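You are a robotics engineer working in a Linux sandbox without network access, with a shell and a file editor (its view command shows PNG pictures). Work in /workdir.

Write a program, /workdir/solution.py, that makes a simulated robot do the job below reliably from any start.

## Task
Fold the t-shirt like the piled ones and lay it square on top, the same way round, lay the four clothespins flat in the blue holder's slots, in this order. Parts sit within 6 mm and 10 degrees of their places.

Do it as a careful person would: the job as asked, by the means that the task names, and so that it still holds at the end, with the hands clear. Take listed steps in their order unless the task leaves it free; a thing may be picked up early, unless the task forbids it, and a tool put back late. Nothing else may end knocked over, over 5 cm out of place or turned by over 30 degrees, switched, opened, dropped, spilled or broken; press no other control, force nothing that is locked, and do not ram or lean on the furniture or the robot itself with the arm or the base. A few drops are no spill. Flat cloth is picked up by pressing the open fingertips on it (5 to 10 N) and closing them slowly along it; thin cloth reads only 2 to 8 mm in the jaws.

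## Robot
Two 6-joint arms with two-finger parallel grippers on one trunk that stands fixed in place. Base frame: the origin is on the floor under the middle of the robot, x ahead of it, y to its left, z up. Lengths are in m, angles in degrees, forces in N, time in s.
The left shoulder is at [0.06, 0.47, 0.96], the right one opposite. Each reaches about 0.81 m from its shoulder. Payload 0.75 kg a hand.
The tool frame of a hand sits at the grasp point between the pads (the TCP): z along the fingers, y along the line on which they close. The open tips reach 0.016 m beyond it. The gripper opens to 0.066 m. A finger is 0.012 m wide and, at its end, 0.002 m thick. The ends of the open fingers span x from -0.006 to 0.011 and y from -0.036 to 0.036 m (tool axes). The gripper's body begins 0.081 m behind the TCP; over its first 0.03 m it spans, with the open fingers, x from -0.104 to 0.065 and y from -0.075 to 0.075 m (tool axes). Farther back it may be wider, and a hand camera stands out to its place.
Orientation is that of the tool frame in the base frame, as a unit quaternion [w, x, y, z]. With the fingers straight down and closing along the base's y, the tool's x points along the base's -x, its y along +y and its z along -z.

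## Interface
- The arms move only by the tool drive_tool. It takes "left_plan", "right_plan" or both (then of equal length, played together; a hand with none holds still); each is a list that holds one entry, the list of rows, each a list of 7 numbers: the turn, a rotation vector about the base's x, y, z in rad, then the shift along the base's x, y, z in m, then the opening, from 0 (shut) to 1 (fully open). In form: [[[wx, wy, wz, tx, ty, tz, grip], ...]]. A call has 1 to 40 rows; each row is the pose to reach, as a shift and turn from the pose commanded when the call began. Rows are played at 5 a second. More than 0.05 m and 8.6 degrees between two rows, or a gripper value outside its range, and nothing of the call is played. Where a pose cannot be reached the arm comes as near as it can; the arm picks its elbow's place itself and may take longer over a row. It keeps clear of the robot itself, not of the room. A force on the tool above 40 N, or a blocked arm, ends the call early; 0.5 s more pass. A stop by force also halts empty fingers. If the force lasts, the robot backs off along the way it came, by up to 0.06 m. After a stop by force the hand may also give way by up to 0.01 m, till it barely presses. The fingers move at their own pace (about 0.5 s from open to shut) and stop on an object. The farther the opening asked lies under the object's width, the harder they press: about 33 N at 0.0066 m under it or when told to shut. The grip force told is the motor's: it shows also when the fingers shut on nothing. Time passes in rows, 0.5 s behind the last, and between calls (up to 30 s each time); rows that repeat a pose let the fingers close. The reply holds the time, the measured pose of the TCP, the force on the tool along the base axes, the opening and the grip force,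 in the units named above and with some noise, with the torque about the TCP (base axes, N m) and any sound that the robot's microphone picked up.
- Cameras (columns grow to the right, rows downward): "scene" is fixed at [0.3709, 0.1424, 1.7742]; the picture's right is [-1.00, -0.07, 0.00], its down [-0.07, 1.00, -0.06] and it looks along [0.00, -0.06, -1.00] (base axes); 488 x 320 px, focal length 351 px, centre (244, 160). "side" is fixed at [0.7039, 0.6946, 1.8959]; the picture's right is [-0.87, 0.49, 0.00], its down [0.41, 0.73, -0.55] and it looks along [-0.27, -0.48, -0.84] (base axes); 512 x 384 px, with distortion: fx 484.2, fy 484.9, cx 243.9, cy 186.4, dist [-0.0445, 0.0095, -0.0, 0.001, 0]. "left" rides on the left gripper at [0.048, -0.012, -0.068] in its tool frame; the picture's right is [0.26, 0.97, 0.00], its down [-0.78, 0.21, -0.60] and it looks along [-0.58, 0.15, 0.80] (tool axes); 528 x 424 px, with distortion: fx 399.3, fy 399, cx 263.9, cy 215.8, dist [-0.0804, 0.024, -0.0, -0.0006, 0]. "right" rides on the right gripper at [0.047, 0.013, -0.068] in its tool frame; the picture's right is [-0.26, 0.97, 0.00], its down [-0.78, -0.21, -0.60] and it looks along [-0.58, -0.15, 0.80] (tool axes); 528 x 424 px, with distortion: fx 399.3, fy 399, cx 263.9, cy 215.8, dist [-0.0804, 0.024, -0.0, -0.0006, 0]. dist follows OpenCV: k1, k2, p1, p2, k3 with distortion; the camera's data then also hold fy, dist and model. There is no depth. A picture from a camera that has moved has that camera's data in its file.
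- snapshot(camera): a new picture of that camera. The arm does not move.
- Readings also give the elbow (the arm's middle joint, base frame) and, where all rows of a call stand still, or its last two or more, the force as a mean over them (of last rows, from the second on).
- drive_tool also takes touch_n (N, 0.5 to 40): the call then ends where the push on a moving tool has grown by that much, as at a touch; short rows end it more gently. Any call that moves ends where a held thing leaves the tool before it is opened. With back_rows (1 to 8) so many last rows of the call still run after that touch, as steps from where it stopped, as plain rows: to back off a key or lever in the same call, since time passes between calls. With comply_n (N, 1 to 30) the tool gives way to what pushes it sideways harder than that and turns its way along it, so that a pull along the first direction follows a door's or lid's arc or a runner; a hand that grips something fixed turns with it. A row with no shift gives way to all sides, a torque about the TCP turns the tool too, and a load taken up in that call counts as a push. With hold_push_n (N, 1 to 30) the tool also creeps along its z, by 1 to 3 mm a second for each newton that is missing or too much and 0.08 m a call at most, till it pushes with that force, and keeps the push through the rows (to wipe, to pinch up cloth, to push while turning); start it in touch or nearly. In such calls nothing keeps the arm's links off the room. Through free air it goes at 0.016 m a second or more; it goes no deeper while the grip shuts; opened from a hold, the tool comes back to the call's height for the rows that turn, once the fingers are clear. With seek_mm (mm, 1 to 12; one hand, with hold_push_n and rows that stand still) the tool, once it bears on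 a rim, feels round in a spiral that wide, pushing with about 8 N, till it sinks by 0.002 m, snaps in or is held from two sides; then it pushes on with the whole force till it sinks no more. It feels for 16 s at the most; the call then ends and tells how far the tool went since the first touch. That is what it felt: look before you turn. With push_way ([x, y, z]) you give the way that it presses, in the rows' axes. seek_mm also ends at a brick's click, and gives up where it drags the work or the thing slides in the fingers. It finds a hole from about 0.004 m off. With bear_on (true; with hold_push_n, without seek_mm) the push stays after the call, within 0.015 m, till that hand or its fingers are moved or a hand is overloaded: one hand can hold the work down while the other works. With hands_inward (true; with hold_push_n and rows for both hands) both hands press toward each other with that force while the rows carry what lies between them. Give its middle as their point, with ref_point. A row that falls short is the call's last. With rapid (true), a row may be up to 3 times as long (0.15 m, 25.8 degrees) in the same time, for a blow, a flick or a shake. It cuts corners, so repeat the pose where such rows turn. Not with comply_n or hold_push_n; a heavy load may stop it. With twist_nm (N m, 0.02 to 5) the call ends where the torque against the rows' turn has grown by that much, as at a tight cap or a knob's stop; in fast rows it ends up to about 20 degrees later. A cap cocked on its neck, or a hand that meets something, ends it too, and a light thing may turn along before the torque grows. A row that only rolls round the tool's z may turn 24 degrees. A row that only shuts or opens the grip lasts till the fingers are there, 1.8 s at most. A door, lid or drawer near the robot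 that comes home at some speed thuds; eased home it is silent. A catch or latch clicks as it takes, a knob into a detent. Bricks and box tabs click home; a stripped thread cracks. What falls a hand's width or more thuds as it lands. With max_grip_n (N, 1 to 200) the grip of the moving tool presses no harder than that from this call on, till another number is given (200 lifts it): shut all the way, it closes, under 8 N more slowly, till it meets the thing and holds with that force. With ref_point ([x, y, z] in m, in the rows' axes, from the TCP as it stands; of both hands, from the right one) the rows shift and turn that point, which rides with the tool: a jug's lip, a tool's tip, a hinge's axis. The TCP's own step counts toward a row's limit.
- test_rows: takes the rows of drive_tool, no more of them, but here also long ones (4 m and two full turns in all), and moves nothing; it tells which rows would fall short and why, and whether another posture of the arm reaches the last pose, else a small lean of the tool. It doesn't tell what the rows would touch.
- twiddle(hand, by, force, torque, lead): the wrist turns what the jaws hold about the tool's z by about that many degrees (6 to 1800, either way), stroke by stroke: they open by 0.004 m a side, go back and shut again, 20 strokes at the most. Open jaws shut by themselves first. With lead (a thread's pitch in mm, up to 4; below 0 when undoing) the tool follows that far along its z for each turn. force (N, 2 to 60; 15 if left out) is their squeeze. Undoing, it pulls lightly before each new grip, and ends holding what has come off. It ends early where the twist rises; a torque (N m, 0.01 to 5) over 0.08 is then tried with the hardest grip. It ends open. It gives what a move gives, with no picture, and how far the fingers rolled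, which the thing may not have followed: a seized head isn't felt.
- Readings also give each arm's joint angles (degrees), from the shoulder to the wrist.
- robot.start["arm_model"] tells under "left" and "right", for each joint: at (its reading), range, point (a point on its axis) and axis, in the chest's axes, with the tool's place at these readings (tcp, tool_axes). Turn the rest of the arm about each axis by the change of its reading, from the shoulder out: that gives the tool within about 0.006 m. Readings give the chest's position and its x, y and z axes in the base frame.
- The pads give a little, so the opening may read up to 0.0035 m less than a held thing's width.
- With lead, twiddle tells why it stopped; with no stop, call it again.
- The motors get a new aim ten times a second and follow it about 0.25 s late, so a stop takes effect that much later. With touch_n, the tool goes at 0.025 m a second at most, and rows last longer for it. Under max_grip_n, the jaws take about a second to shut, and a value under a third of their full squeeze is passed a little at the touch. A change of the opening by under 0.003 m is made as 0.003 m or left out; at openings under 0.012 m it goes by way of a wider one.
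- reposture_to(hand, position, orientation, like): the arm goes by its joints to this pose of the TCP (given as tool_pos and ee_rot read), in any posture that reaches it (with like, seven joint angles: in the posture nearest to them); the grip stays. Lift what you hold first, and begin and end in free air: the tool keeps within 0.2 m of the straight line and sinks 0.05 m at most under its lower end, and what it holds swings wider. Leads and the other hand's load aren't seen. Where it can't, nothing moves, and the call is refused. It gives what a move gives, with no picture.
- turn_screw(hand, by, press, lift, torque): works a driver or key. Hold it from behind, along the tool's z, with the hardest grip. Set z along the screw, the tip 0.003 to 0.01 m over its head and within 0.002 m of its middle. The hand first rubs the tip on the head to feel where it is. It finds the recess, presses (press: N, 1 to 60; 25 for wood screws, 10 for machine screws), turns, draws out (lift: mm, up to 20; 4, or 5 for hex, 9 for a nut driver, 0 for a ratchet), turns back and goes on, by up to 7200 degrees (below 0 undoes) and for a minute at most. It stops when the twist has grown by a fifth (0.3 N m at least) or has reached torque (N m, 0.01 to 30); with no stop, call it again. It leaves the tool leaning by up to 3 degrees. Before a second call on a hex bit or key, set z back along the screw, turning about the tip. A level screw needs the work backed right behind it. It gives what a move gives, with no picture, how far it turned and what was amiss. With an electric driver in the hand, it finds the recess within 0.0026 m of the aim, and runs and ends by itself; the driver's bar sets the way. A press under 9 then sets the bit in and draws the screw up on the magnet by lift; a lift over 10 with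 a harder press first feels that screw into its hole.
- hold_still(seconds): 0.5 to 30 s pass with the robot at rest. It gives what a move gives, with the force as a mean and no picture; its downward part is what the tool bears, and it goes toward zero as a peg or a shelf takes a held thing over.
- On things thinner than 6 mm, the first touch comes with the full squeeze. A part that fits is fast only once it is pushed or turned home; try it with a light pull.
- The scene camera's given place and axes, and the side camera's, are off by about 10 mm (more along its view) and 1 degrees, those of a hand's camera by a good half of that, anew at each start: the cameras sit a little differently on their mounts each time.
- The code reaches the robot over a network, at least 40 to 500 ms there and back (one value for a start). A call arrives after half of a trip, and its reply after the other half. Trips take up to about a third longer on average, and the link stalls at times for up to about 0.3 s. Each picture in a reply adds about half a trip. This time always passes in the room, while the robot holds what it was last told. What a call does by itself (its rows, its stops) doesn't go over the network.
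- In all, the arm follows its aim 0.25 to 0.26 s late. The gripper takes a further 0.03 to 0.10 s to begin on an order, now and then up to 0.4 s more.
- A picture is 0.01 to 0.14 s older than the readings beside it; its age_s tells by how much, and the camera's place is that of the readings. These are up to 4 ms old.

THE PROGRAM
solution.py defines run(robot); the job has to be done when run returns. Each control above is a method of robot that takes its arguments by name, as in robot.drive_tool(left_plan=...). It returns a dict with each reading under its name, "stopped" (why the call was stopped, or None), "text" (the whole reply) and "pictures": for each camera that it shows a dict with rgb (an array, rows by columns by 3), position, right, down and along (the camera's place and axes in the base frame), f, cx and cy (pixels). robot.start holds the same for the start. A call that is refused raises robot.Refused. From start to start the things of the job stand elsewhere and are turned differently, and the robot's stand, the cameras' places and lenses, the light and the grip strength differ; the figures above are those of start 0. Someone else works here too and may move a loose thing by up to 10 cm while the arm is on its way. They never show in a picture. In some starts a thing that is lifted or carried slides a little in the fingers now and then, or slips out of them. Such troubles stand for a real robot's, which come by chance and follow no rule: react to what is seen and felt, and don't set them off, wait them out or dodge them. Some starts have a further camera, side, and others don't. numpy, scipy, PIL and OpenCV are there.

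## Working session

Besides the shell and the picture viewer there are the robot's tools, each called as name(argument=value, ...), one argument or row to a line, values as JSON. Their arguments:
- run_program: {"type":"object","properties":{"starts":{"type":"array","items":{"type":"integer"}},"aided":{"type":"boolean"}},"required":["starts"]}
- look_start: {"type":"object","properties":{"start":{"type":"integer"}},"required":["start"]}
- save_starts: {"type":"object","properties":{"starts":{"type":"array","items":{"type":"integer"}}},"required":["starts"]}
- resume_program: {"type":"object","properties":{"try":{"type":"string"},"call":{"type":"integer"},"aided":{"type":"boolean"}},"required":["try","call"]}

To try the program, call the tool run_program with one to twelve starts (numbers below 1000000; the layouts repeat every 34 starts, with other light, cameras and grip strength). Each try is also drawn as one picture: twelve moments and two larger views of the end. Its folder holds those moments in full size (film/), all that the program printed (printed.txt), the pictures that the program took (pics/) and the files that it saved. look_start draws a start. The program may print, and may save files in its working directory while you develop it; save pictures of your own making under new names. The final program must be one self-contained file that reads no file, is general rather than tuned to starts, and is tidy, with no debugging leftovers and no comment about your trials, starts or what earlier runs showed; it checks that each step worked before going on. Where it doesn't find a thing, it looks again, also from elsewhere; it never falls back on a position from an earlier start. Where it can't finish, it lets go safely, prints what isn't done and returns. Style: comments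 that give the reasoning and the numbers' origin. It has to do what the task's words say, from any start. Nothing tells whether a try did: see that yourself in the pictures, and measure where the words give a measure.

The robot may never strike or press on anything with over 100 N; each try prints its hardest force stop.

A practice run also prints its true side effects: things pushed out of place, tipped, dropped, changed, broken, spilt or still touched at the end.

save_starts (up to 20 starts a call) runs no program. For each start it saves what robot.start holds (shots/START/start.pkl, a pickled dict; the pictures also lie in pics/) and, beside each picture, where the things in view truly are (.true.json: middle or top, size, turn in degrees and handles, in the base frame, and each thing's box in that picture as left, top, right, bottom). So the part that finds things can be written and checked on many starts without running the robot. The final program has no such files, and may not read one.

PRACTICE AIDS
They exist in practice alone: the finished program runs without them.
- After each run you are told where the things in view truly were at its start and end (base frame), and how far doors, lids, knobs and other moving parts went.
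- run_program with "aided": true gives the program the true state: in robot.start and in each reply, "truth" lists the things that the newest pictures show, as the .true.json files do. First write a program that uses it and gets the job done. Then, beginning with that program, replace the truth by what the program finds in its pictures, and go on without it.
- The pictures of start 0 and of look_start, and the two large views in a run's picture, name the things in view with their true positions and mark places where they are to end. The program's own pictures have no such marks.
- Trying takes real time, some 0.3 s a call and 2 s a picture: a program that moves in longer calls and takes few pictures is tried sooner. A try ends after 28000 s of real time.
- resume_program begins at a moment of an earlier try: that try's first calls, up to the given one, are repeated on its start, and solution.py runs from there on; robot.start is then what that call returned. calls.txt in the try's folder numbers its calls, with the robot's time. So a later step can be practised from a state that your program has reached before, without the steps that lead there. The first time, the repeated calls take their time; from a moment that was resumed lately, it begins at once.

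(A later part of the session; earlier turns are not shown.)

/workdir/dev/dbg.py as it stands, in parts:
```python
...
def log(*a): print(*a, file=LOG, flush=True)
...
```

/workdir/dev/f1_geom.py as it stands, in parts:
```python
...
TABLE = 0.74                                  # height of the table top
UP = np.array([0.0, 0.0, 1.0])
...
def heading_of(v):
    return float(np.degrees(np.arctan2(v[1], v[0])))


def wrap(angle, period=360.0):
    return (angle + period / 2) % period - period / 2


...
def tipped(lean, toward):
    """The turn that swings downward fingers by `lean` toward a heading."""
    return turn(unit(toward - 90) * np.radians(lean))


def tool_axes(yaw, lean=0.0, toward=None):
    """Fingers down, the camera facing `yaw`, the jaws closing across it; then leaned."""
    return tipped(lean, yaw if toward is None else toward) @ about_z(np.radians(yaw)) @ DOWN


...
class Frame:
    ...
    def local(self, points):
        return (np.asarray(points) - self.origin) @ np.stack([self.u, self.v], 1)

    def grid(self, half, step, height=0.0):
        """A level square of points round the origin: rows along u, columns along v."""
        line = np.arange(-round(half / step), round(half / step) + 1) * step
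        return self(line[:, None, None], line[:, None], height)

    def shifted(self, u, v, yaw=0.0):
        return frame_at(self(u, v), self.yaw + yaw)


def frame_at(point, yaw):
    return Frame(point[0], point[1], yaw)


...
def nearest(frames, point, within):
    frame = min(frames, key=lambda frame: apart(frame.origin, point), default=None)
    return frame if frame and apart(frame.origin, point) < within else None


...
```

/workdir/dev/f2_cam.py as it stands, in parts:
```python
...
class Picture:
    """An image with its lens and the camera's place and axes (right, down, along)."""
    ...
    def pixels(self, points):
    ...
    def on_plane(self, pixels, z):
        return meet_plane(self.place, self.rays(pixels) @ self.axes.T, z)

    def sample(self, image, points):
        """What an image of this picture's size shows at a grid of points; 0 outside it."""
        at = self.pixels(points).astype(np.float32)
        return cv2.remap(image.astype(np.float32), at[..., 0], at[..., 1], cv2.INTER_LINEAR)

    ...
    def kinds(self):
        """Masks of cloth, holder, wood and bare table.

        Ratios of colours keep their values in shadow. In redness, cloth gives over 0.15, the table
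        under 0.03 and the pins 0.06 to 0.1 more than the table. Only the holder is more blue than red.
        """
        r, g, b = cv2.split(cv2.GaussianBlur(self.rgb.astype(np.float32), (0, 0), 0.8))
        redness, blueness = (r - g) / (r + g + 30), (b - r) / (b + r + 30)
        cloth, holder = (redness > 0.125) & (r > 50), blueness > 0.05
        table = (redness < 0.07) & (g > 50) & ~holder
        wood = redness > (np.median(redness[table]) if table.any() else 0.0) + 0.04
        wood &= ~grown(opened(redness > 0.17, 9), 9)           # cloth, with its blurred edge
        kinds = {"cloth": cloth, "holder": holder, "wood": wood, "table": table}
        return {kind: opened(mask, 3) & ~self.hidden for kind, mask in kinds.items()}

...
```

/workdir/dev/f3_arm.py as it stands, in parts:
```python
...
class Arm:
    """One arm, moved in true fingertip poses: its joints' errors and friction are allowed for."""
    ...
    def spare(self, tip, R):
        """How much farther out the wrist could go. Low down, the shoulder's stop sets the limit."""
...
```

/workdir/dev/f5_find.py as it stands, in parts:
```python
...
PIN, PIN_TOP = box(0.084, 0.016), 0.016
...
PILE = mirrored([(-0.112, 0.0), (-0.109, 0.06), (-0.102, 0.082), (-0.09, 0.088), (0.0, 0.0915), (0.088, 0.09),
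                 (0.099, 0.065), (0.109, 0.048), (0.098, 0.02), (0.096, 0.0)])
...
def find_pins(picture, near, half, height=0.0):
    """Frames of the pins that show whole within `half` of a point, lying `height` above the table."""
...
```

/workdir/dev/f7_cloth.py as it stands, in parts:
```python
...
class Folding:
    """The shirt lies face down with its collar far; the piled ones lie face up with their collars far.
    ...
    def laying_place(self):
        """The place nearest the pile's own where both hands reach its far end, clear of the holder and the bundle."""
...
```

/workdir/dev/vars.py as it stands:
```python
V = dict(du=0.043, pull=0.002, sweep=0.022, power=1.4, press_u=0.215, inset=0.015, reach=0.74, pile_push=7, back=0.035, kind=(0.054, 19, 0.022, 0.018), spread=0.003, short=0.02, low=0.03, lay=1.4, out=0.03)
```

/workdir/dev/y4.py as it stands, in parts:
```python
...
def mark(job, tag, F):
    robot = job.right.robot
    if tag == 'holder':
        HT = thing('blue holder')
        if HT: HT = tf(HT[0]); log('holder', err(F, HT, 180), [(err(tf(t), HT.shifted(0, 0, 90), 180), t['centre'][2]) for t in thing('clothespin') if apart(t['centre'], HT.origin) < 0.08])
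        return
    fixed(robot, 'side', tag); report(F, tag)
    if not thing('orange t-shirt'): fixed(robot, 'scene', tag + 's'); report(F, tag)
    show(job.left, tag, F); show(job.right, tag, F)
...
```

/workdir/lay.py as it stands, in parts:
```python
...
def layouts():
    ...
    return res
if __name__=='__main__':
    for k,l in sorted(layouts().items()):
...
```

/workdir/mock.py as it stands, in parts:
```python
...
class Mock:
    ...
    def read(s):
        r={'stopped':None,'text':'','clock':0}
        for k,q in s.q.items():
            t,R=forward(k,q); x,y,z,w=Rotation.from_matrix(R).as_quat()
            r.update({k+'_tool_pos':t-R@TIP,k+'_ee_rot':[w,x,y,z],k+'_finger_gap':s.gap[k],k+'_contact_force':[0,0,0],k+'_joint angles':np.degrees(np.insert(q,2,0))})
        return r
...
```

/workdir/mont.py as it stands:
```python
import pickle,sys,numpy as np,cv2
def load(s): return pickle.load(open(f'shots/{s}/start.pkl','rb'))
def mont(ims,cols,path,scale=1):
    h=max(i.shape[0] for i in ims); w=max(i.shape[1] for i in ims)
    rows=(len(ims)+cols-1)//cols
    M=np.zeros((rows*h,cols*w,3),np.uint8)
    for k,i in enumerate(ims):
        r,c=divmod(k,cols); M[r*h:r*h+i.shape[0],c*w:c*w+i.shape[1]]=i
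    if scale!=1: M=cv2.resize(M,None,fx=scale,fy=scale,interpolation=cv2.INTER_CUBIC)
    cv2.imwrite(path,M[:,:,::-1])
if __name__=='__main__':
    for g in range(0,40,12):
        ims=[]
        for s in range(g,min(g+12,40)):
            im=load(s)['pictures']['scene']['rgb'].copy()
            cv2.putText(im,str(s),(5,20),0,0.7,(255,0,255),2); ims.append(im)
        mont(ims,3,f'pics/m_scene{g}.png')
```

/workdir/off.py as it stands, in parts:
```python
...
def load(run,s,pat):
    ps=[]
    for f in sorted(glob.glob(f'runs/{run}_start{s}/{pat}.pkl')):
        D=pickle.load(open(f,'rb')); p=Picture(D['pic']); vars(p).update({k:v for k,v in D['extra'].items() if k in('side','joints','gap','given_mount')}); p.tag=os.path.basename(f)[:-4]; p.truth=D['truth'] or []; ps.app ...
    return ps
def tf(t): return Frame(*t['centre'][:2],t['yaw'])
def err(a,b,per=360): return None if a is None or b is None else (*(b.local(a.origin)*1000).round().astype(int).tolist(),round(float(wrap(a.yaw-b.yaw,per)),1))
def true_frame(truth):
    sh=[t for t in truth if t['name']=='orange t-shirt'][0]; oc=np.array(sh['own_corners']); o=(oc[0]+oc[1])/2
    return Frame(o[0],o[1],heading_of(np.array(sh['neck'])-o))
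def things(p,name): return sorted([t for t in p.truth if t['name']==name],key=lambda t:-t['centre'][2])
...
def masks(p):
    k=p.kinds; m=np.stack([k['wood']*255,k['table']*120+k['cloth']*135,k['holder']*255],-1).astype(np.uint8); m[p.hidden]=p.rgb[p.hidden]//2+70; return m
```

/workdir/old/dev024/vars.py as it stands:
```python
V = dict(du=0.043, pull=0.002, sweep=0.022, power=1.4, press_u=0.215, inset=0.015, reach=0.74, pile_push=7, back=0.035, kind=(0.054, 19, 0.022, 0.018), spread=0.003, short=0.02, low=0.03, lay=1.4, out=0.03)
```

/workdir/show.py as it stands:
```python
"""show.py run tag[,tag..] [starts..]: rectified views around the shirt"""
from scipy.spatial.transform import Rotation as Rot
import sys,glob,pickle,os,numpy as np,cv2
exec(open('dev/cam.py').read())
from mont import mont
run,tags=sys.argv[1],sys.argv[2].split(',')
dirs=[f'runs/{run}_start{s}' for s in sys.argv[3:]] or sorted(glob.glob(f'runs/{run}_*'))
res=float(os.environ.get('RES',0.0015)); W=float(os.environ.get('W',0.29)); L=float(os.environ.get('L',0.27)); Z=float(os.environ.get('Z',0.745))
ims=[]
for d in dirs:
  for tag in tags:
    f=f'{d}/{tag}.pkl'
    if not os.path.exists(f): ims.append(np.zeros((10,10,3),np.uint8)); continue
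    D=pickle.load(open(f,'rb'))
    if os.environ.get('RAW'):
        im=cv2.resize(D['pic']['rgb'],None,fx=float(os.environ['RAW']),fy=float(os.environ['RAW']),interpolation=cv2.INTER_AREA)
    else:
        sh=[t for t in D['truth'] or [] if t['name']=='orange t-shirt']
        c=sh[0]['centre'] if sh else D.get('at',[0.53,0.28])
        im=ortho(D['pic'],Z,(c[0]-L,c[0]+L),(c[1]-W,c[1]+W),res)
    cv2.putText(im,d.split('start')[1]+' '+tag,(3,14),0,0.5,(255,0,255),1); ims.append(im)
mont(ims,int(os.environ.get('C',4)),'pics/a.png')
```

View /workdir/pics/a.png

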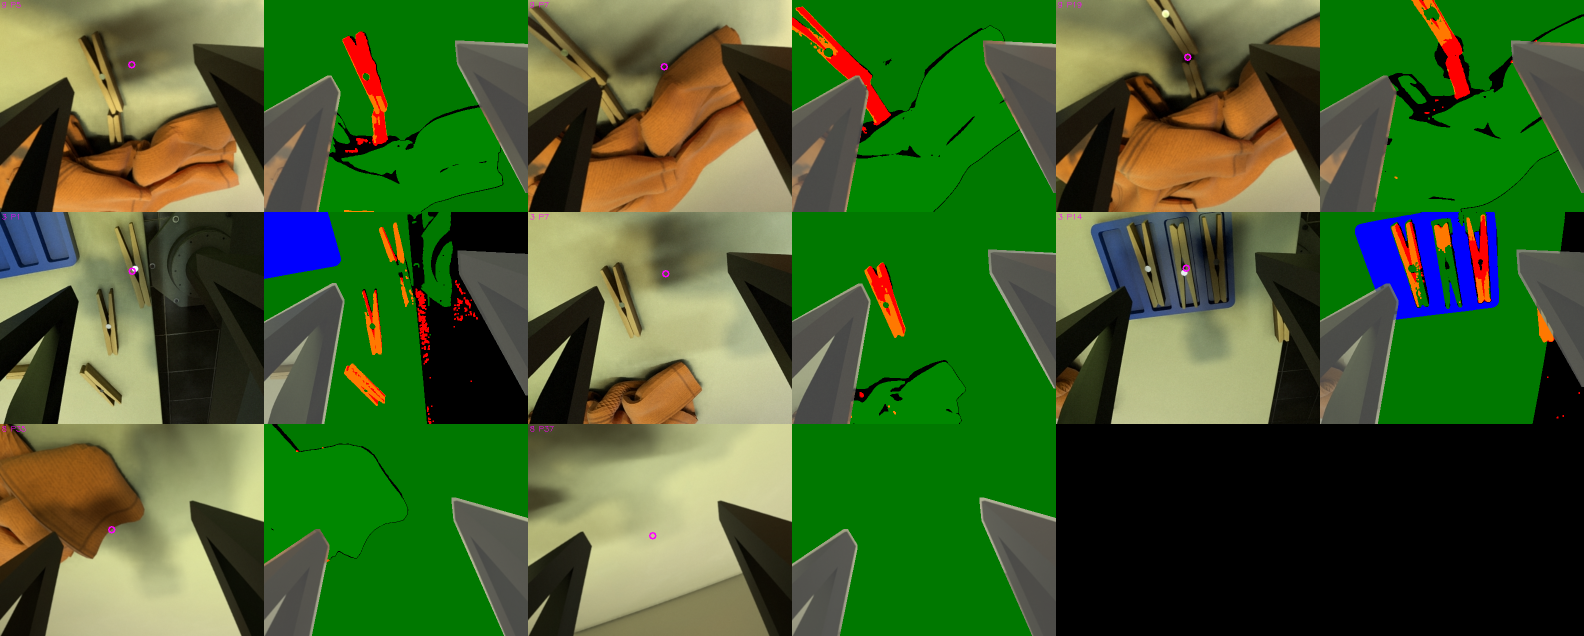

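View /workdir/pics/b.png

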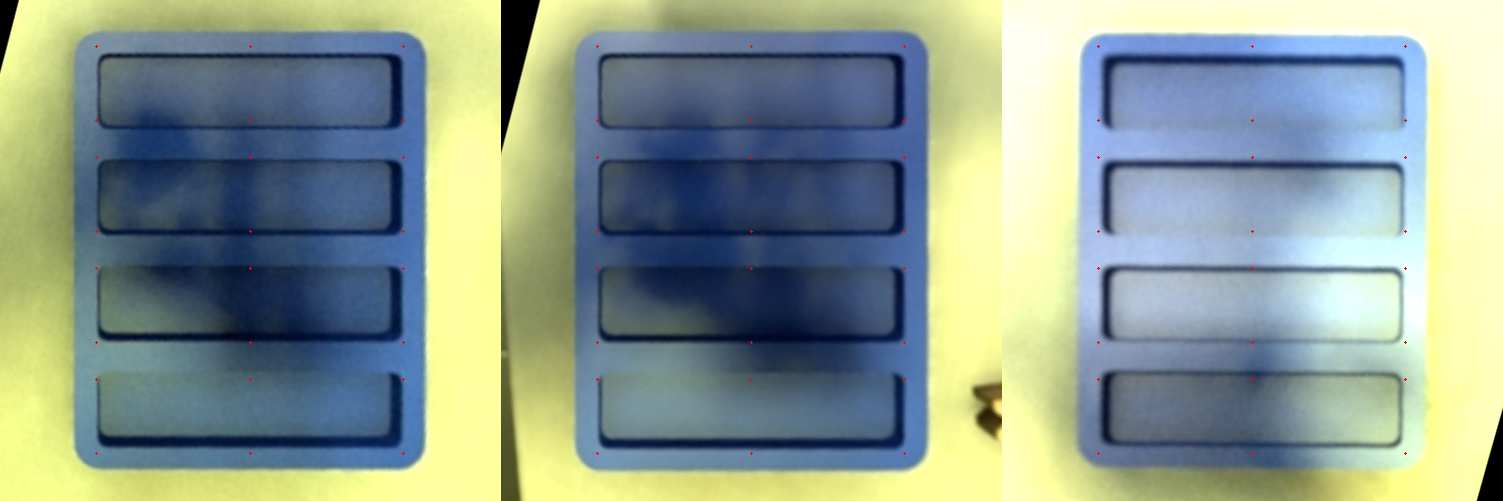

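```bash
cd /workdir && cat > t.py <<'E'
exec(open('off.py').read())
ims=[]
for run,s,t in (('021',3,'P1'),('021',3,'P14'),('021',7,'P8'),('021',9,'P0'),('024',25,'S0'),('024',14,'S0')):
    D=pickle.load(open(f'runs/{run}_start{s}/{t}.pkl','rb')); p=Picture(D['pic']); p.hidden=D['extra']['hidden']
    r,g,b=cv2.split(cv2.GaussianBlur(p.rgb.astype(np.float32),(0,0),0.8))
    red=(r-g)/(r+g+30); blu=(b-r)/(b+r+30)
    tab=p.kinds['table']; print(s,t,np.median(red[tab]).round(3),np.percentile(red[tab],[2,20,80,95]).round(3).tolist(),np.median(blu[tab]).round(3))
    a=cv2.applyColorMap(np.clip((red+0.06)/0.24*255,0,255).astype(np.uint8),cv2.COLORMAP_JET)[...,::-1]
    c=cv2.applyColorMap(np.clip((-blu+0.1)/0.6*255,0,255).astype(np.uint8),cv2.COLORMAP_JET)[...,::-1]
    ims+=[cv2.resize(np.ascontiguousarray(x),None,fx=.5,fy=.5,interpolation=cv2.INTER_AREA) for x in (p.rgb,a,c)]
mont(ims,6,'pics/a.png')
E
python3 t.py
```

```text
3 P1 -0.017 [-0.055, -0.037, -0.012, 0.038] -0.143
3 P14 -0.017 [-0.055, -0.028, -0.013, 0.027] -0.145
7 P8 -0.012 [-0.041, -0.018, -0.005, 0.048] -0.212
9 P0 -0.0 [-0.059, -0.015, 0.006, 0.021] -0.198
25 S0 -0.013 [-0.048, -0.022, -0.007, 0.017] -0.175
14 S0 0.016 [-0.033, 0.008, 0.022, 0.041] -0.201
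```

View /workdir/pics/a.png

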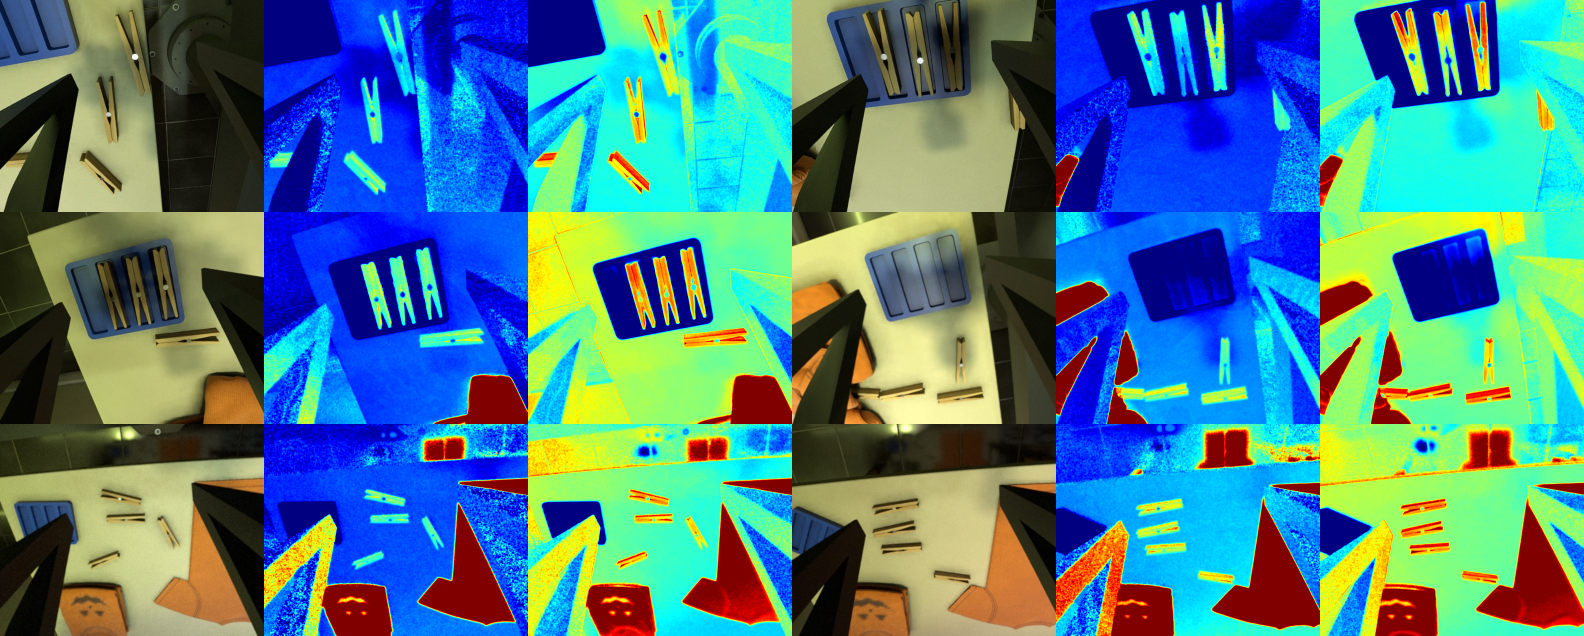

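```bash
cd /workdir && cat > pinstat.py <<'E'
exec(open('off.py').read())
from multiprocessing import Pool
def one(f):
    cv2.setNumThreads(1)
    D=pickle.load(open(f,'rb')); p=Picture(D['pic']); p.hidden=D['extra']['hidden']
    T=[t for t in D['truth'] or [] if t['name']=='clothespin']; H=[t for t in D['truth'] or [] if t['name']=='blue holder']
    if H and H[0]['centre'][2]>.75: return None
    found=find_pins(p,p.on_plane([[264,170]],TABLE)[0],0.3,0.002); hit=miss=0; errs=[]; bad=[]
    for t in T:
        F=tf(t); P=F(PIN[:,:1]*1.1,PIN[:,1:]*1.6,.008); P=np.r_[P,(P+np.roll(P,1,0))/2]; px=p.pixels(P).astype(int)
        if (px<3).any() or (px>[524,420]).any() or p.hidden[px[:,1],px[:,0]].any() or t['tilt']>5: continue
        g=nearest(found,F.origin,.015)
        if g: hit+=1; errs.append((*err(g,F,180),np.linalg.norm(p.place-F.origin)))
        else: miss+=1; bad.append(('miss',f,F.origin[:2].round(3).tolist()))
    for g in found:
        if not nearest([tf(t) for t in T],g.origin,.015): bad.append(('false',f,g.origin[:2].round(3).tolist()))
    return hit,miss,errs,bad
if __name__=='__main__':
    fs=[f for pat in sys.argv[1:] for f in sorted(glob.glob(pat))]
    R=[r for r in Pool(2).map(one,fs) if r]; E=np.array([e for r in R for e in r[2]]); bad=[b for r in R for b in r[3]]
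    print(len(fs),'hit',sum(r[0] for r in R),'miss',sum(r[1] for r in R),'false',sum(b[0]=='false' for b in bad))
    for m in (E[:,3]<.25,E[:,3]>=.25): print(m.sum(),'rms',np.sqrt((E[m,:3]**2).mean(0)),'max',abs(E[m,:3]).max(0))
    pickle.dump(bad,open('pics/bad.pkl','wb'))
    ims=[]
    for k,f,xy in bad[::max(1,len(bad)//12)][:12]:
        D=pickle.load(open(f,'rb')); p=Picture(D['pic']); p.hidden=D['extra']['hidden']; im=p.rgb.copy(); cv2.circle(im,tuple(p.pixels(np.r_[xy,TABLE+.008]).astype(int).tolist()),8,(255,0,255),2)
        cv2.putText(im,k+f[5:-4],(3,24),0,0.8,(255,0,255),2); ims+=[cv2.resize(x,None,fx=.5,fy=.5,interpolation=cv2.INTER_AREA) for x in (im,masks(p))]
    if ims: mont(ims,6,'pics/a.png')
E
nproc; time python3 pinstat.py 'runs/02[14]_*/[SK]*.pkl' 'runs/021_start[2379]/P?.pkl' 'runs/021_start[2379]/P1?.pkl'
python3 - <<'E'
import re
s=open('dev/f2_cam.py').read()
s=s.replace('''        wood = redness > (np.median(redness[table]) if table.any() else 0.0) + 0.04
''','''        usual = np.median(redness[table]) if table.any() else 0.0
        around = cv2.morphologyEx(cv2.blur(redness, (5, 5)), cv2.MORPH_OPEN, np.ones((71, 71)))    # wider than a pin
        wood = (redness > np.clip(around, usual - 0.04, usual) + 0.042) & (r > 25)
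''')
open('dev/f2_cam.py','w').write(s)
E
time python3 pinstat.py 'runs/02[14]_*/[SK]*.pkl' 'runs/021_start[2379]/P?.pkl' 'runs/021_start[2379]/P1?.pkl'
```

```text
2
266 hit 343 miss 59 false 1
89 rms [2.5 1.4 0.6] max [6.  5.  4.1]
254 rms [2.3 1.9 1. ] max [7.  7.  7.8]
266 hit 364 miss 38 false 2
102 rms [2.6 1.3 0.8] max [6.  4.  6.2]
262 rms [2.3 1.9 0.6] max [6.  7.  3.1]
real	1m32.801s
user	2m58.315s
sys	0m2.612s

real	1m23.934s
user	2m40.068s
sys	0m2.176s
```

View /workdir/pics/a.png

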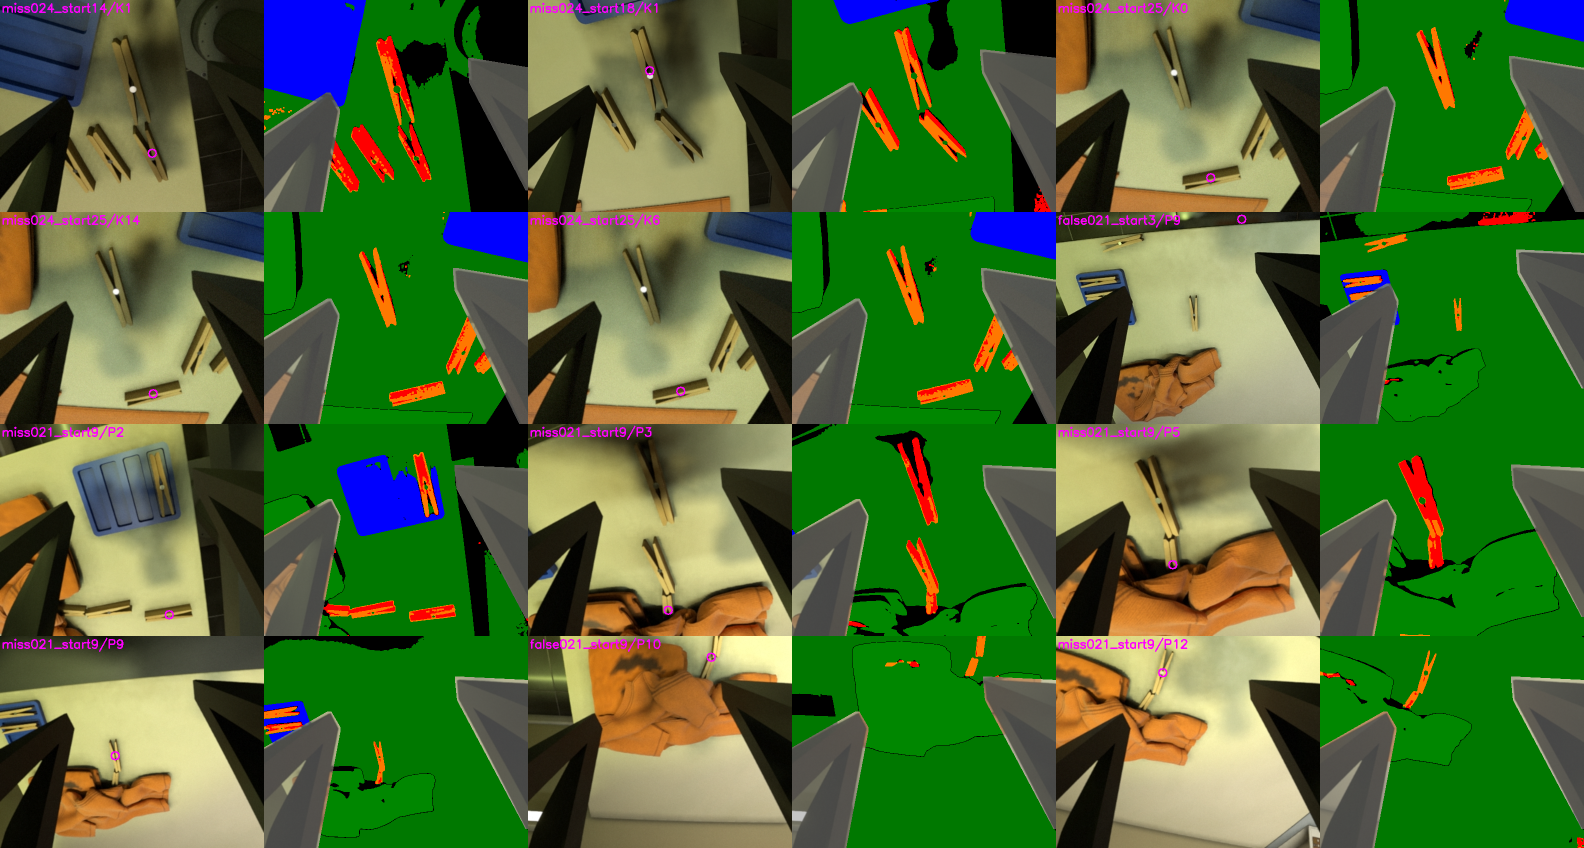

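```bash
cd /workdir && cat > t.py <<'E'
exec(open('off.py').read()); exec(open('dev/vars.py').read())
import lay
rd={'left_finger_gap':.06,'right_finger_gap':.06}; L,R=Arm(None,'left',rd),Arm(None,'right',rd)
ring=np.concatenate([np.linspace(a,b,int(np.linalg.norm(b-a)/.002)+1,endpoint=False) for a,b in zip(PILE,np.roll(PILE,-1,0))])
for k,l in sorted(lay.layouts().items()):
    if l['P'] is None or not l['holder']: print(k,'-'); continue
    P=l['P']; H=tf(l['holder'][0]); F=Folding(L,R,l['S'],P,H); G=F.laying_place(); d=P.origin-G.origin; h=heading_of(d)
    pts=P(ring[:,:1],ring[:,1:]); loc=frame_at(P.origin,h).local(pts); i=np.where(loc[:,0]<0,abs(loc[:,1]),9).argmin()
    n=next(n for n in range(1,40) if np.linalg.norm(ring[(i+n)%len(ring)]-ring[i-n])>.066)
    a,b=pts[i-n],pts[(i+n)%len(ring)]; mid=(a+b)/2+UP*.01; yaw=heading_of(b-a)+90
    out=[]
    for arm in (R,L):
        best=max(((min(arm.spare(mid-d*s,tipped(t,yaw+90)@tool_axes(yaw,lean)) for s in(0,1.1)),lean,t) for lean in range(15,46,5) for t in(-12,0,12)))
        out.append((round(best[0]*1000),*best[1:]))
    lows=sorted([t for t in l['all'] if t['name']=='folded orange t-shirt'],key=lambda t:-t['centre'][2])
    print(k,'home',(P.origin[:2]*100).round(),round(P.yaw),'move',round(np.linalg.norm(d)*100),'dir',round(h),'hand',round(wrap(yaw)),out,err(tf(lows[-1]),tf(lows[0]),180))
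E
python3 t.py
```

```text
0 home [68. -6.] 31 move 6 dir 22 hand 29 [(102, 45, 12), (-121, 20, -12)] (-2, 7, -2.0)
1 home [ 61. -22.] -10 move 15 dir -47 hand -51 [(47, 15, 12), (-45, 45, 0)] (1, 10, -3.0)
2 home [ 66. -13.] -3 move 11 dir -41 hand -46 [(-18, 15, 12), (-10, 45, 0)] (-1, 10, -2.0)
3 home [ 62. -21.] 17 move 10 dir -56 hand -71 [(-14, 15, 12), (-52, 45, 12)] (-8, 13, -3.0)
4 home [ 61. -22.] 0 move 14 dir -45 hand -64 [(44, 15, 12), (-47, 45, 12)] (-3, 10, -2.0)
5 home [ 59. -19.] -5 move 10 dir -50 hand -69 [(13, 15, 12), (-1, 45, 12)] (1, 10, -3.0)
6 home [ 60. -25.] 11 move 13 dir -47 hand -77 [(50, 15, 12), (-67, 45, 12)] (-11, 13, -3.0)
7 home [ 73. -20.] 6 move 20 dir -39 hand -58 [(-37, 15, 12), (-108, 45, 12)] (0, 0, 0.0)
8 home [ 67. -24.] 10 move 17 dir -35 hand -54 [(50, 15, 12), (-97, 45, 0)] (-9, 13, -3.0)
9 home [ 51. -20.] 3 move 4 dir -60 hand -85 [(38, 15, 12), (21, 45, 12)] (-5, 11, -2.0)
10 home [ 58. -19.] 17 move 7 dir -46 hand -71 [(35, 15, 12), (-12, 45, 12)] (-9, 12, -3.0)
11 -
12 home [ 63. -22.] 10 move 13 dir -51 hand -78 [(-10, 15, 12), (-63, 45, 12)] (-10, 13, -2.0)
13 home [ 62. -10.] -5 move 7 dir -32 hand -17 [(43, 35, 12), (34, 45, -12)] (1, 10, -3.0)
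14 home [ 65. -18.] -5 move 15 dir -47 hand -59 [(-16, 15, 12), (-42, 45, 12)] (0, 0, 0.0)
15 home [ 70. -10.] -6 move 14 dir -23 hand -11 [(15, 45, 12), (-24, 45, -12)] (2, 10, -3.0)
16 home [ 62. -16.] 10 move 8 dir -50 hand -78 [(-41, 15, 12), (-15, 45, 12)] (-10, 13, -3.0)
17 home [ 63. -22.] 20 move 11 dir -43 hand -68 [(30, 15, 12), (-59, 45, 12)] (-5, 12, -2.0)
18 home [ 58. -10.] -25 move 7 dir -25 hand -25 [(61, 25, 12), (55, 45, -12)] (-8, 6, -2.0)
19 home [ 69. -17.] 23 move 12 dir -43 hand -65 [(-38, 15, 12), (-68, 45, 12)] (0, 0, 0.0)
20 home [ 59. -25.] 1 move 14 dir -59 hand -87 [(-7, 15, 12), (-68, 45, 12)] (-4, 10, -2.0)
21 home [ 64. -16.] 1 move 11 dir -51 hand -82 [(-64, 15, 12), (-32, 45, 12)] (-4, 10, -3.0)
22 home [ 64. -20.] 2 move 15 dir -60 hand -86 [(-85, 15, 12), (-75, 45, 12)] (-5, 10, -3.0)
23 home [ 65. -21.] 5 move 16 dir -58 hand -83 [(-75, 15, 12), (-83, 45, 12)] (-6, 13, -3.0)
24 home [ 53. -20.] 4 move 6 dir -77 hand -85 [(-13, 15, 12), (-11, 45, 12)] (-5, 13, -2.0)
25 home [ 66. -24.] 1 move 18 dir -42 hand -56 [(42, 15, 12), (-85, 45, 12)] (-4, 10, -3.0)
26 home [63. -7.] 26 move 1 dir -19 hand -38 [(7, 15, 12), (42, 45, -12)] (-2, 9, -3.0)
27 home [ 54. -14.] 1 move 3 dir -71 hand -87 [(-44, 15, 12), (23, 45, 12)] (-3, 10, -3.0)
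28 home [ 64. -21.] -2 move 16 dir -52 hand -80 [(-44, 15, 12), (-64, 45, 12)] (-2, 10, -2.0)
29 -
30 home [ 59. -14.] -15 move 9 dir -36 hand -21 [(72, 25, 12), (30, 45, -12)] (-2, 9, -3.0)
31 home [ 69. -15.] 1 move 14 dir -38 hand -47 [(-23, 15, 12), (-46, 45, 0)] (-4, 10, -2.0)
32 home [ 70. -20.] -7 move 19 dir -46 hand -52 [(-20, 15, 12), (-85, 45, 12)] (0, 0, 0.0)
33 home [ 60. -14.] -15 move 10 dir -39 hand -23 [(54, 20, 12), (21, 45, -12)] (-4, 9, -2.0)
```

```bash
cd /workdir && cat > t2.py <<'E'
exec(open('off.py').read())
for d in sorted(glob.glob('runs/024_*')):
    s=d.split('start')[1]; row=[]
    for tag in ('M0','M3','E0'):
        ps=load('024',s,tag)
        t=things(ps[0],'folded orange t-shirt') if ps else []
        row.append((err(tf(t[0]).shifted(0,0,90),tf(t[1]).shifted(0,0,90),180),(np.array(t[0]['centre'][:2])*1000).round().astype(int).tolist(),t[0]['yaw']) if len(t)>1 else None)
    p=load('024',s,'E0')[0]; t=things(p,'folded orange t-shirt')[0]; P=tf(t).shifted(0,0,90); P=frame_at(P.origin,wrap(P.yaw,180)); sh=things(p,'orange t-shirt')[0]
    print(s,row[0][0],row[2][0],'turn',row[2][2]-row[0][2],'| cloth',(P.local(np.array(sh['centre']))*1000).round(),(P.local(np.array(sh['corners']))*1000).round().astype(int).tolist(),round((sh['top_z']-.782)*1000),sh['lies_open'])
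E
python3 t2.py
```

```text
14 (-10, 2, 3.0) (-14, 4, 2.0) turn -1.0 | cloth [-23.  26.] [[-74, -72], [75, -82], [73, 116], [-103, 109]] 51 0.27
18 (-5, -8, 4.0) (-8, -9, 3.0) turn -2.0 | cloth [-17.  -1.] [[-102, -80], [65, -89], [92, 65], [-110, 87]] 44 0.24
19 (-9, -5, 2.0) (-11, -2, 3.0) turn 1.0 | cloth [-20.  21.] [[-102, 85], [-62, -71], [79, -81], [85, 93]] 62 0.22
2 (-5, -10, 12.0) (-4, -11, 11.0) turn 0.0 | cloth [-19.  22.] [[-104, 99], [-90, -61], [52, -89], [91, 117]] 53 0.24
24 (-13, -6, 2.0) (-14, -1, 2.0) turn 0.0 | cloth [-23.  20.] [[-102, 95], [-76, -77], [71, -91], [76, 102]] 58 0.24
25 (-10, -4, 3.0) (-10, -5, 2.0) turn 1.0 | cloth [-29.  12.] [[-118, 79], [-79, -77], [67, -86], [83, 97]] 55 0.23
3 (-12, -8, 3.0) (-14, -6, 2.0) turn -2.0 | cloth [-14. -12.] [[-96, 57], [-79, -101], [76, -89], [71, 92]] 54 0.23
30 (-9, -3, 3.0) (-11, -1, 3.0) turn 1.0 | cloth [-16.  17.] [[-77, -64], [68, -88], [88, 94], [-100, 90]] 56 0.23
4 (-11, -6, 6.0) (-26, 11, 5.0) turn 0.0 | cloth [-22.  19.] [[-100, 91], [-80, -60], [55, -92], [94, 99]] 57 0.22
7 (-12, -7, 3.0) (-18, -3, 3.0) turn 0.0 | cloth [-20.  23.] [[-100, 94], [-85, -47], [69, -93], [88, 98]] 61 0.23
8 (-12, -10, 3.0) (-28, 11, 2.0) turn -4.0 | cloth [-21.   9.] [[-96, 74], [-79, -82], [65, -91], [94, 100]] 59 0.23
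9 (-11, -6, 2.0) (-12, -5, 3.0) turn 1.0 | cloth [-22.  14.] [[-95, 97], [-94, -67], [66, -92], [78, 101]] 54 0.24
```

```bash
cd /workdir && cat > t2.py <<'E'
exec(open('off.py').read())
def st(p):
    sh=things(p,'orange t-shirt')
    if not sh: return None
    sh=sh[0]; oc=np.array(sh['own_corners']); nk=np.array(sh['neck']); c=np.array(sh['centre'])
    F=frame_at(nk,heading_of(nk-c)); 
    return (F.local(oc)*1000).round().astype(int).tolist(), round((sh['top_z']-TABLE)*1000)
for d in sorted(glob.glob('runs/024_*')):
    s=d.split('start')[1]
    print(s,*[st(load('024',s,t)[0]) for t in('T0','Y0')])
E
python3 t2.py; C=6 RES=0.00125 W=0.16 L=0.16 Z=0.755 python3 show.py 024 H0,T0,Y0 14 19 2 24 4 7 8 9
```

```text
14 ([[-32, -56], [-22, -2], [-83, -28], [-69, 49]], 45) ([[-28, -60], [-23, -1], [-80, -28], [-69, 50]], 41)
18 ([[-2, -39], [-17, 51], [-63, -49], [-64, 57]], 47) ([[1, -36], [-31, 59], [-62, -49], [-65, 57]], 44)
19 ([[-6, -47], [-18, 40], [-66, -48], [-63, 13]], 52) ([[3, -43], [-16, 42], [-65, -52], [-63, 14]], 48)
2 ([[-8, -69], [-21, 35], [-72, -31], [-66, 54]], 50) ([[0, -69], [-11, 35], [-70, -31], [-65, 55]], 48)
24 ([[1, -32], [-34, 49], [-60, -38], [-75, 22]], 50) ([[7, -30], [-27, 54], [-58, -39], [-75, 23]], 45)
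25 ([[15, -35], [-28, 46], [-65, -48], [-72, 60]], 50) ([[16, -31], [-22, 45], [-64, -48], [-72, 60]], 50)
3 ([[-3, -47], [-22, 47], [-61, -54], [-65, 58]], 49) ([[7, -23], [-28, 63], [-61, -56], [-69, 58]], 45)
30 ([[-16, -64], [-39, 48], [-59, -39], [-63, 32]], 47) ([[-7, -57], [-41, 48], [-55, -39], [-63, 33]], 44)
4 ([[4, -52], [-34, 39], [-50, -24], [-58, 50]], 53) ([[10, -52], [-30, 42], [-48, -24], [-61, 51]], 49)
7 ([[3, -36], [-38, 56], [-59, -49], [-74, 62]], 49) ([[5, -41], [-37, 54], [-59, -49], [-75, 61]], 47)
8 ([[5, -61], [-18, 53], [-67, -47], [-71, 57]], 52) ([[9, -61], [-16, 53], [-66, -48], [-72, 56]], 50)
9 ([[5, -47], [-20, 47], [-60, -53], [-68, 60]], 52) ([[10, -44], [-21, 47], [-60, -53], [-70, 60]], 47)
```

View /workdir/pics/a.png

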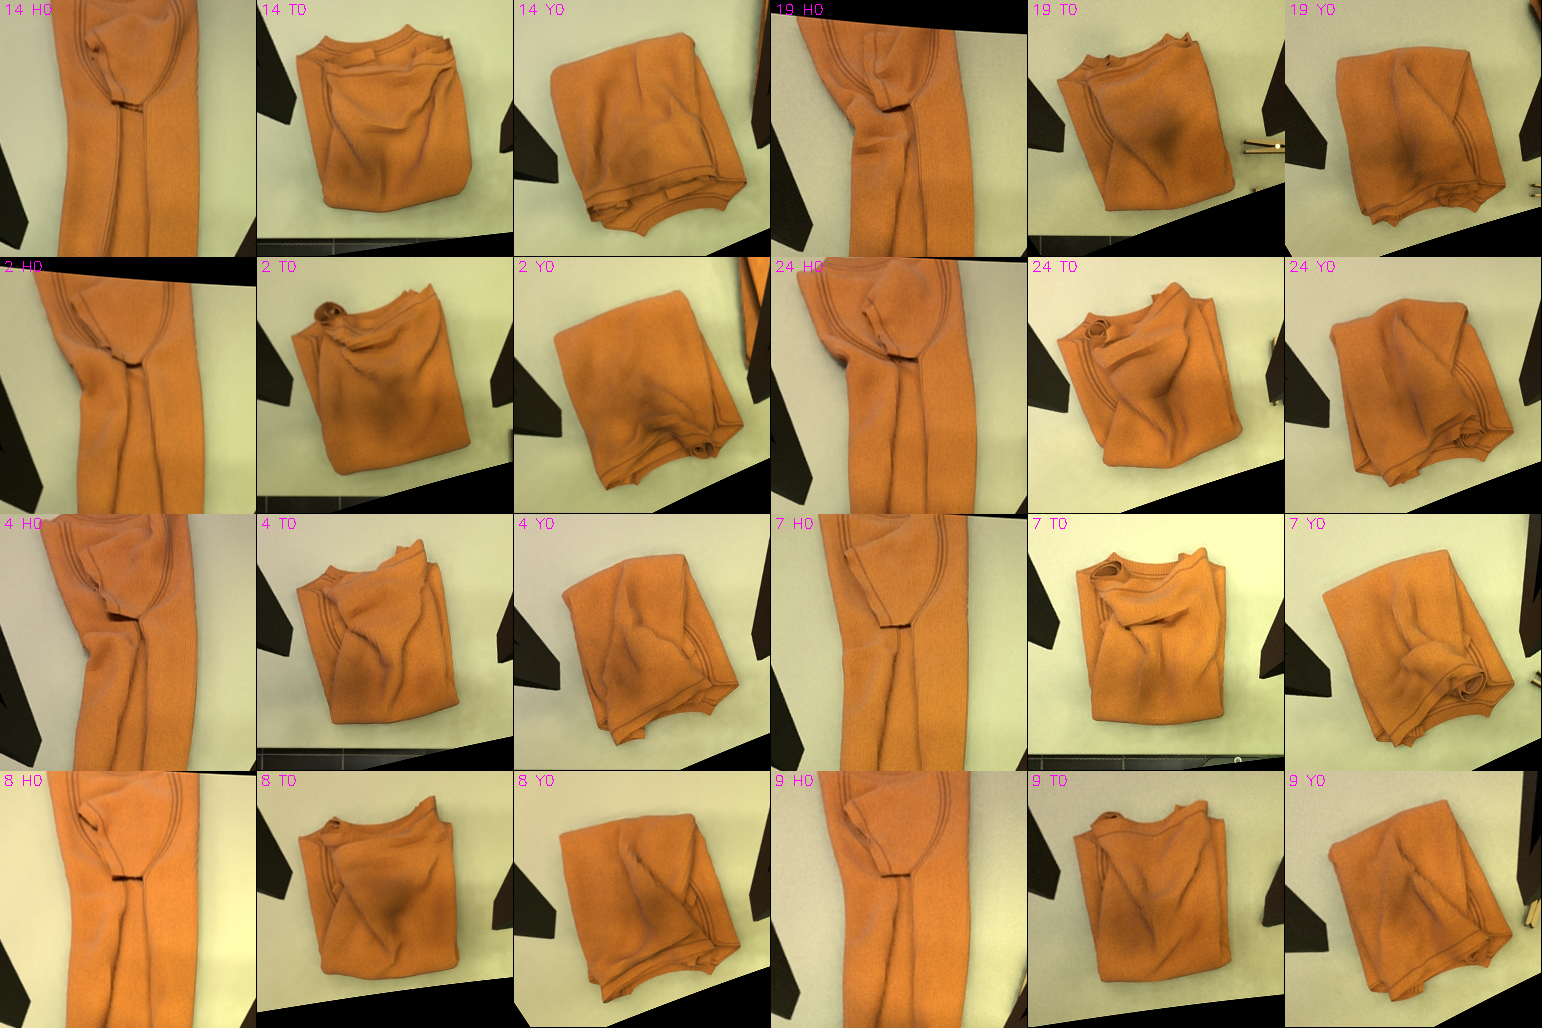

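```bash
cd /workdir && cat > t2.py <<'E'
exec(open('off.py').read())
for s in (2,4,8):
    order=[l.split()[1] for l in open(f'runs/024_start{s}/log.txt') if l.startswith('  pic')]; last=None
    for tag in order:
        p=load('024',s,tag)[0]; t=things(p,'folded orange t-shirt'); h=things(p,'blue holder')
        cur=[(x['centre'][:2],x['yaw']) for x in t]
        if len(t)==2 and cur!=last: print(s,tag,cur,[(x['centre'][:2],x['yaw']) for x in h]); last=cur
        if tag=='E0': break
E
python3 t2.py; grep -h 'pick' runs/024_start2/log.txt runs/024_start25/log.txt; C=6 RES=0.002 W=0.2 L=0.28 Z=0.745 python3 show.py 024 R2,H1 14 19 2 24 4 7
```

```text
2 C1 [([0.66, -0.131], -93.0), ([0.67, -0.131], -95.0)] [([0.438, -0.229], 90.0)]
2 K3 [([0.672, -0.14], -77.0), ([0.677, -0.13], -89.0)] [([0.438, -0.229], 90.0)]
2 M2 [([0.596, -0.056], -77.0), ([0.6, -0.045], -88.0)] [([0.438, -0.229], 90.0)]
4 C0 [([0.614, -0.224], -90.0), ([0.624, -0.221], -92.0)] [([0.375, -0.303], -95.0)]
4 K1 [([0.619, -0.227], -82.0), ([0.63, -0.221], -88.0)] [([0.375, -0.303], -95.0)]
4 M2 [([0.532, -0.133], -82.0), ([0.559, -0.143], -87.0)] [([0.375, -0.303], -95.0)]
8 C1 [([0.666, -0.239], -80.0), ([0.677, -0.228], -83.0)] [([0.374, -0.328], 3.0)]
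8 M2 [([0.545, -0.136], -84.0), ([0.575, -0.145], -86.0)] [([0.374, -0.328], 3.0)]
8 E0 [([0.546, -0.136], -84.0), ([0.575, -0.145], -86.0)] [([0.374, -0.328], 3.0)]
pick [ 0.492 -0.103] [-2.5  0.   5.8] 0.0137
pick [0.436 0.002] [-1.7 -0.   5.9] 0.0137
pick [ 0.467 -0.174] None 0.0659
pick [ 0.466 -0.172] None 0.0659
pick [ 0.467 -0.174] None 0.0659
pick [ 0.466 -0.173] None 0.0659
pick [ 0.467 -0.173] None 0.0659
pick [ 0.466 -0.174] None 0.0659
pick [ 0.468 -0.174] None 0.0659
pick [ 0.466 -0.174] None 0.0659
```

View /workdir/pics/a.png

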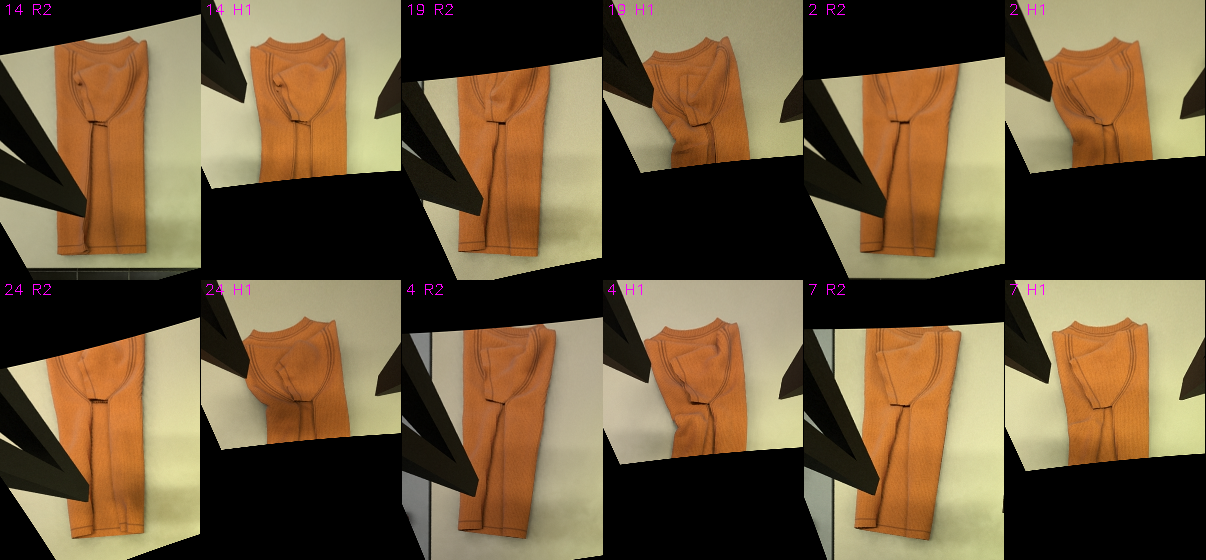

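```bash
cd /workdir && python3 - <<'E'
exec(open('off.py').read())
ims=[]
for s in (14,19,2,24,4,7):
    for tag in ('L2','D0','R2'):
        p=load('024',s,tag)[0]; sh=things(p,'orange t-shirt')[0]; oc=np.array(sh['own_corners']); nk=np.array(sh['neck'])
        T=true_frame(load('024',s,'C0')[0].truth); F=frame_at(nk,T.yaw).shifted(-.30,0)
        g=F.grid(.16,.00125,.008)[::-1,::-1]; im=np.stack([p.sample(p.rgb[...,k],g) for k in range(3)],-1).astype(np.uint8).copy(); cv2.putText(im,f'{s} {tag}',(3,14),0,0.5,(255,0,255),1); ims.append(im)
        if tag!='D0': print(s,tag,(np.c_[frame_at(nk,T.yaw).shifted(-.434,0).local(oc),oc[:,2]-TABLE]*1000).round().astype(int).tolist(),round((sh['top_z']-TABLE)*1000))
mont(ims,6,'pics/a.png')
D=pickle.load(open('runs/024_start25/K0.pkl','rb')); p=Picture(D['pic']); p.hidden=D['extra']['hidden']; print([q.origin*1000 for q in find_pins(p,np.array([.467,-.174,0]),.09)])
E
```

```text
14 L2 [[11, -164, 2], [75, 132, 5], [380, -57, 12], [360, -247, 2]] 25
14 R2 [[13, -57, 8], [16, 13, 23], [354, -34, 18], [363, 43, 16]] 32
19 L2 [[13, -170, 2], [25, 50, 8], [377, -59, 11], [359, -247, 2]] 29
19 R2 [[15, -42, 7], [31, 60, 6], [371, -52, 18], [374, 10, 15]] 41
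2 L2 [[10, -147, 2], [30, 75, 18], [370, -44, 19], [348, -239, 2]] 30
2 R2 [[20, -34, 12], [31, 92, 16], [363, -23, 22], [375, 61, 18]] 28
24 L2 [[11, -165, 2], [27, 61, 14], [374, -49, 15], [357, -245, 2]] 28
24 R2 [[18, -37, 6], [25, 61, 14], [377, -47, 9], [359, 15, 9]] 34
4 L2 [[12, -168, 2], [31, 47, 17], [383, -56, 13], [360, -247, 2]] 27
4 R2 [[18, -38, 6], [32, 68, 17], [384, -25, 16], [377, 49, 14]] 38
7 L2 [[14, -164, 2], [30, 52, 19], [379, -53, 14], [358, -243, 2]] 30
7 R2 [[12, -42, 7], [33, 71, 18], [374, -45, 16], [366, 64, 15]] 29
[array([ 466.9, -174.6,  740. ])]
```

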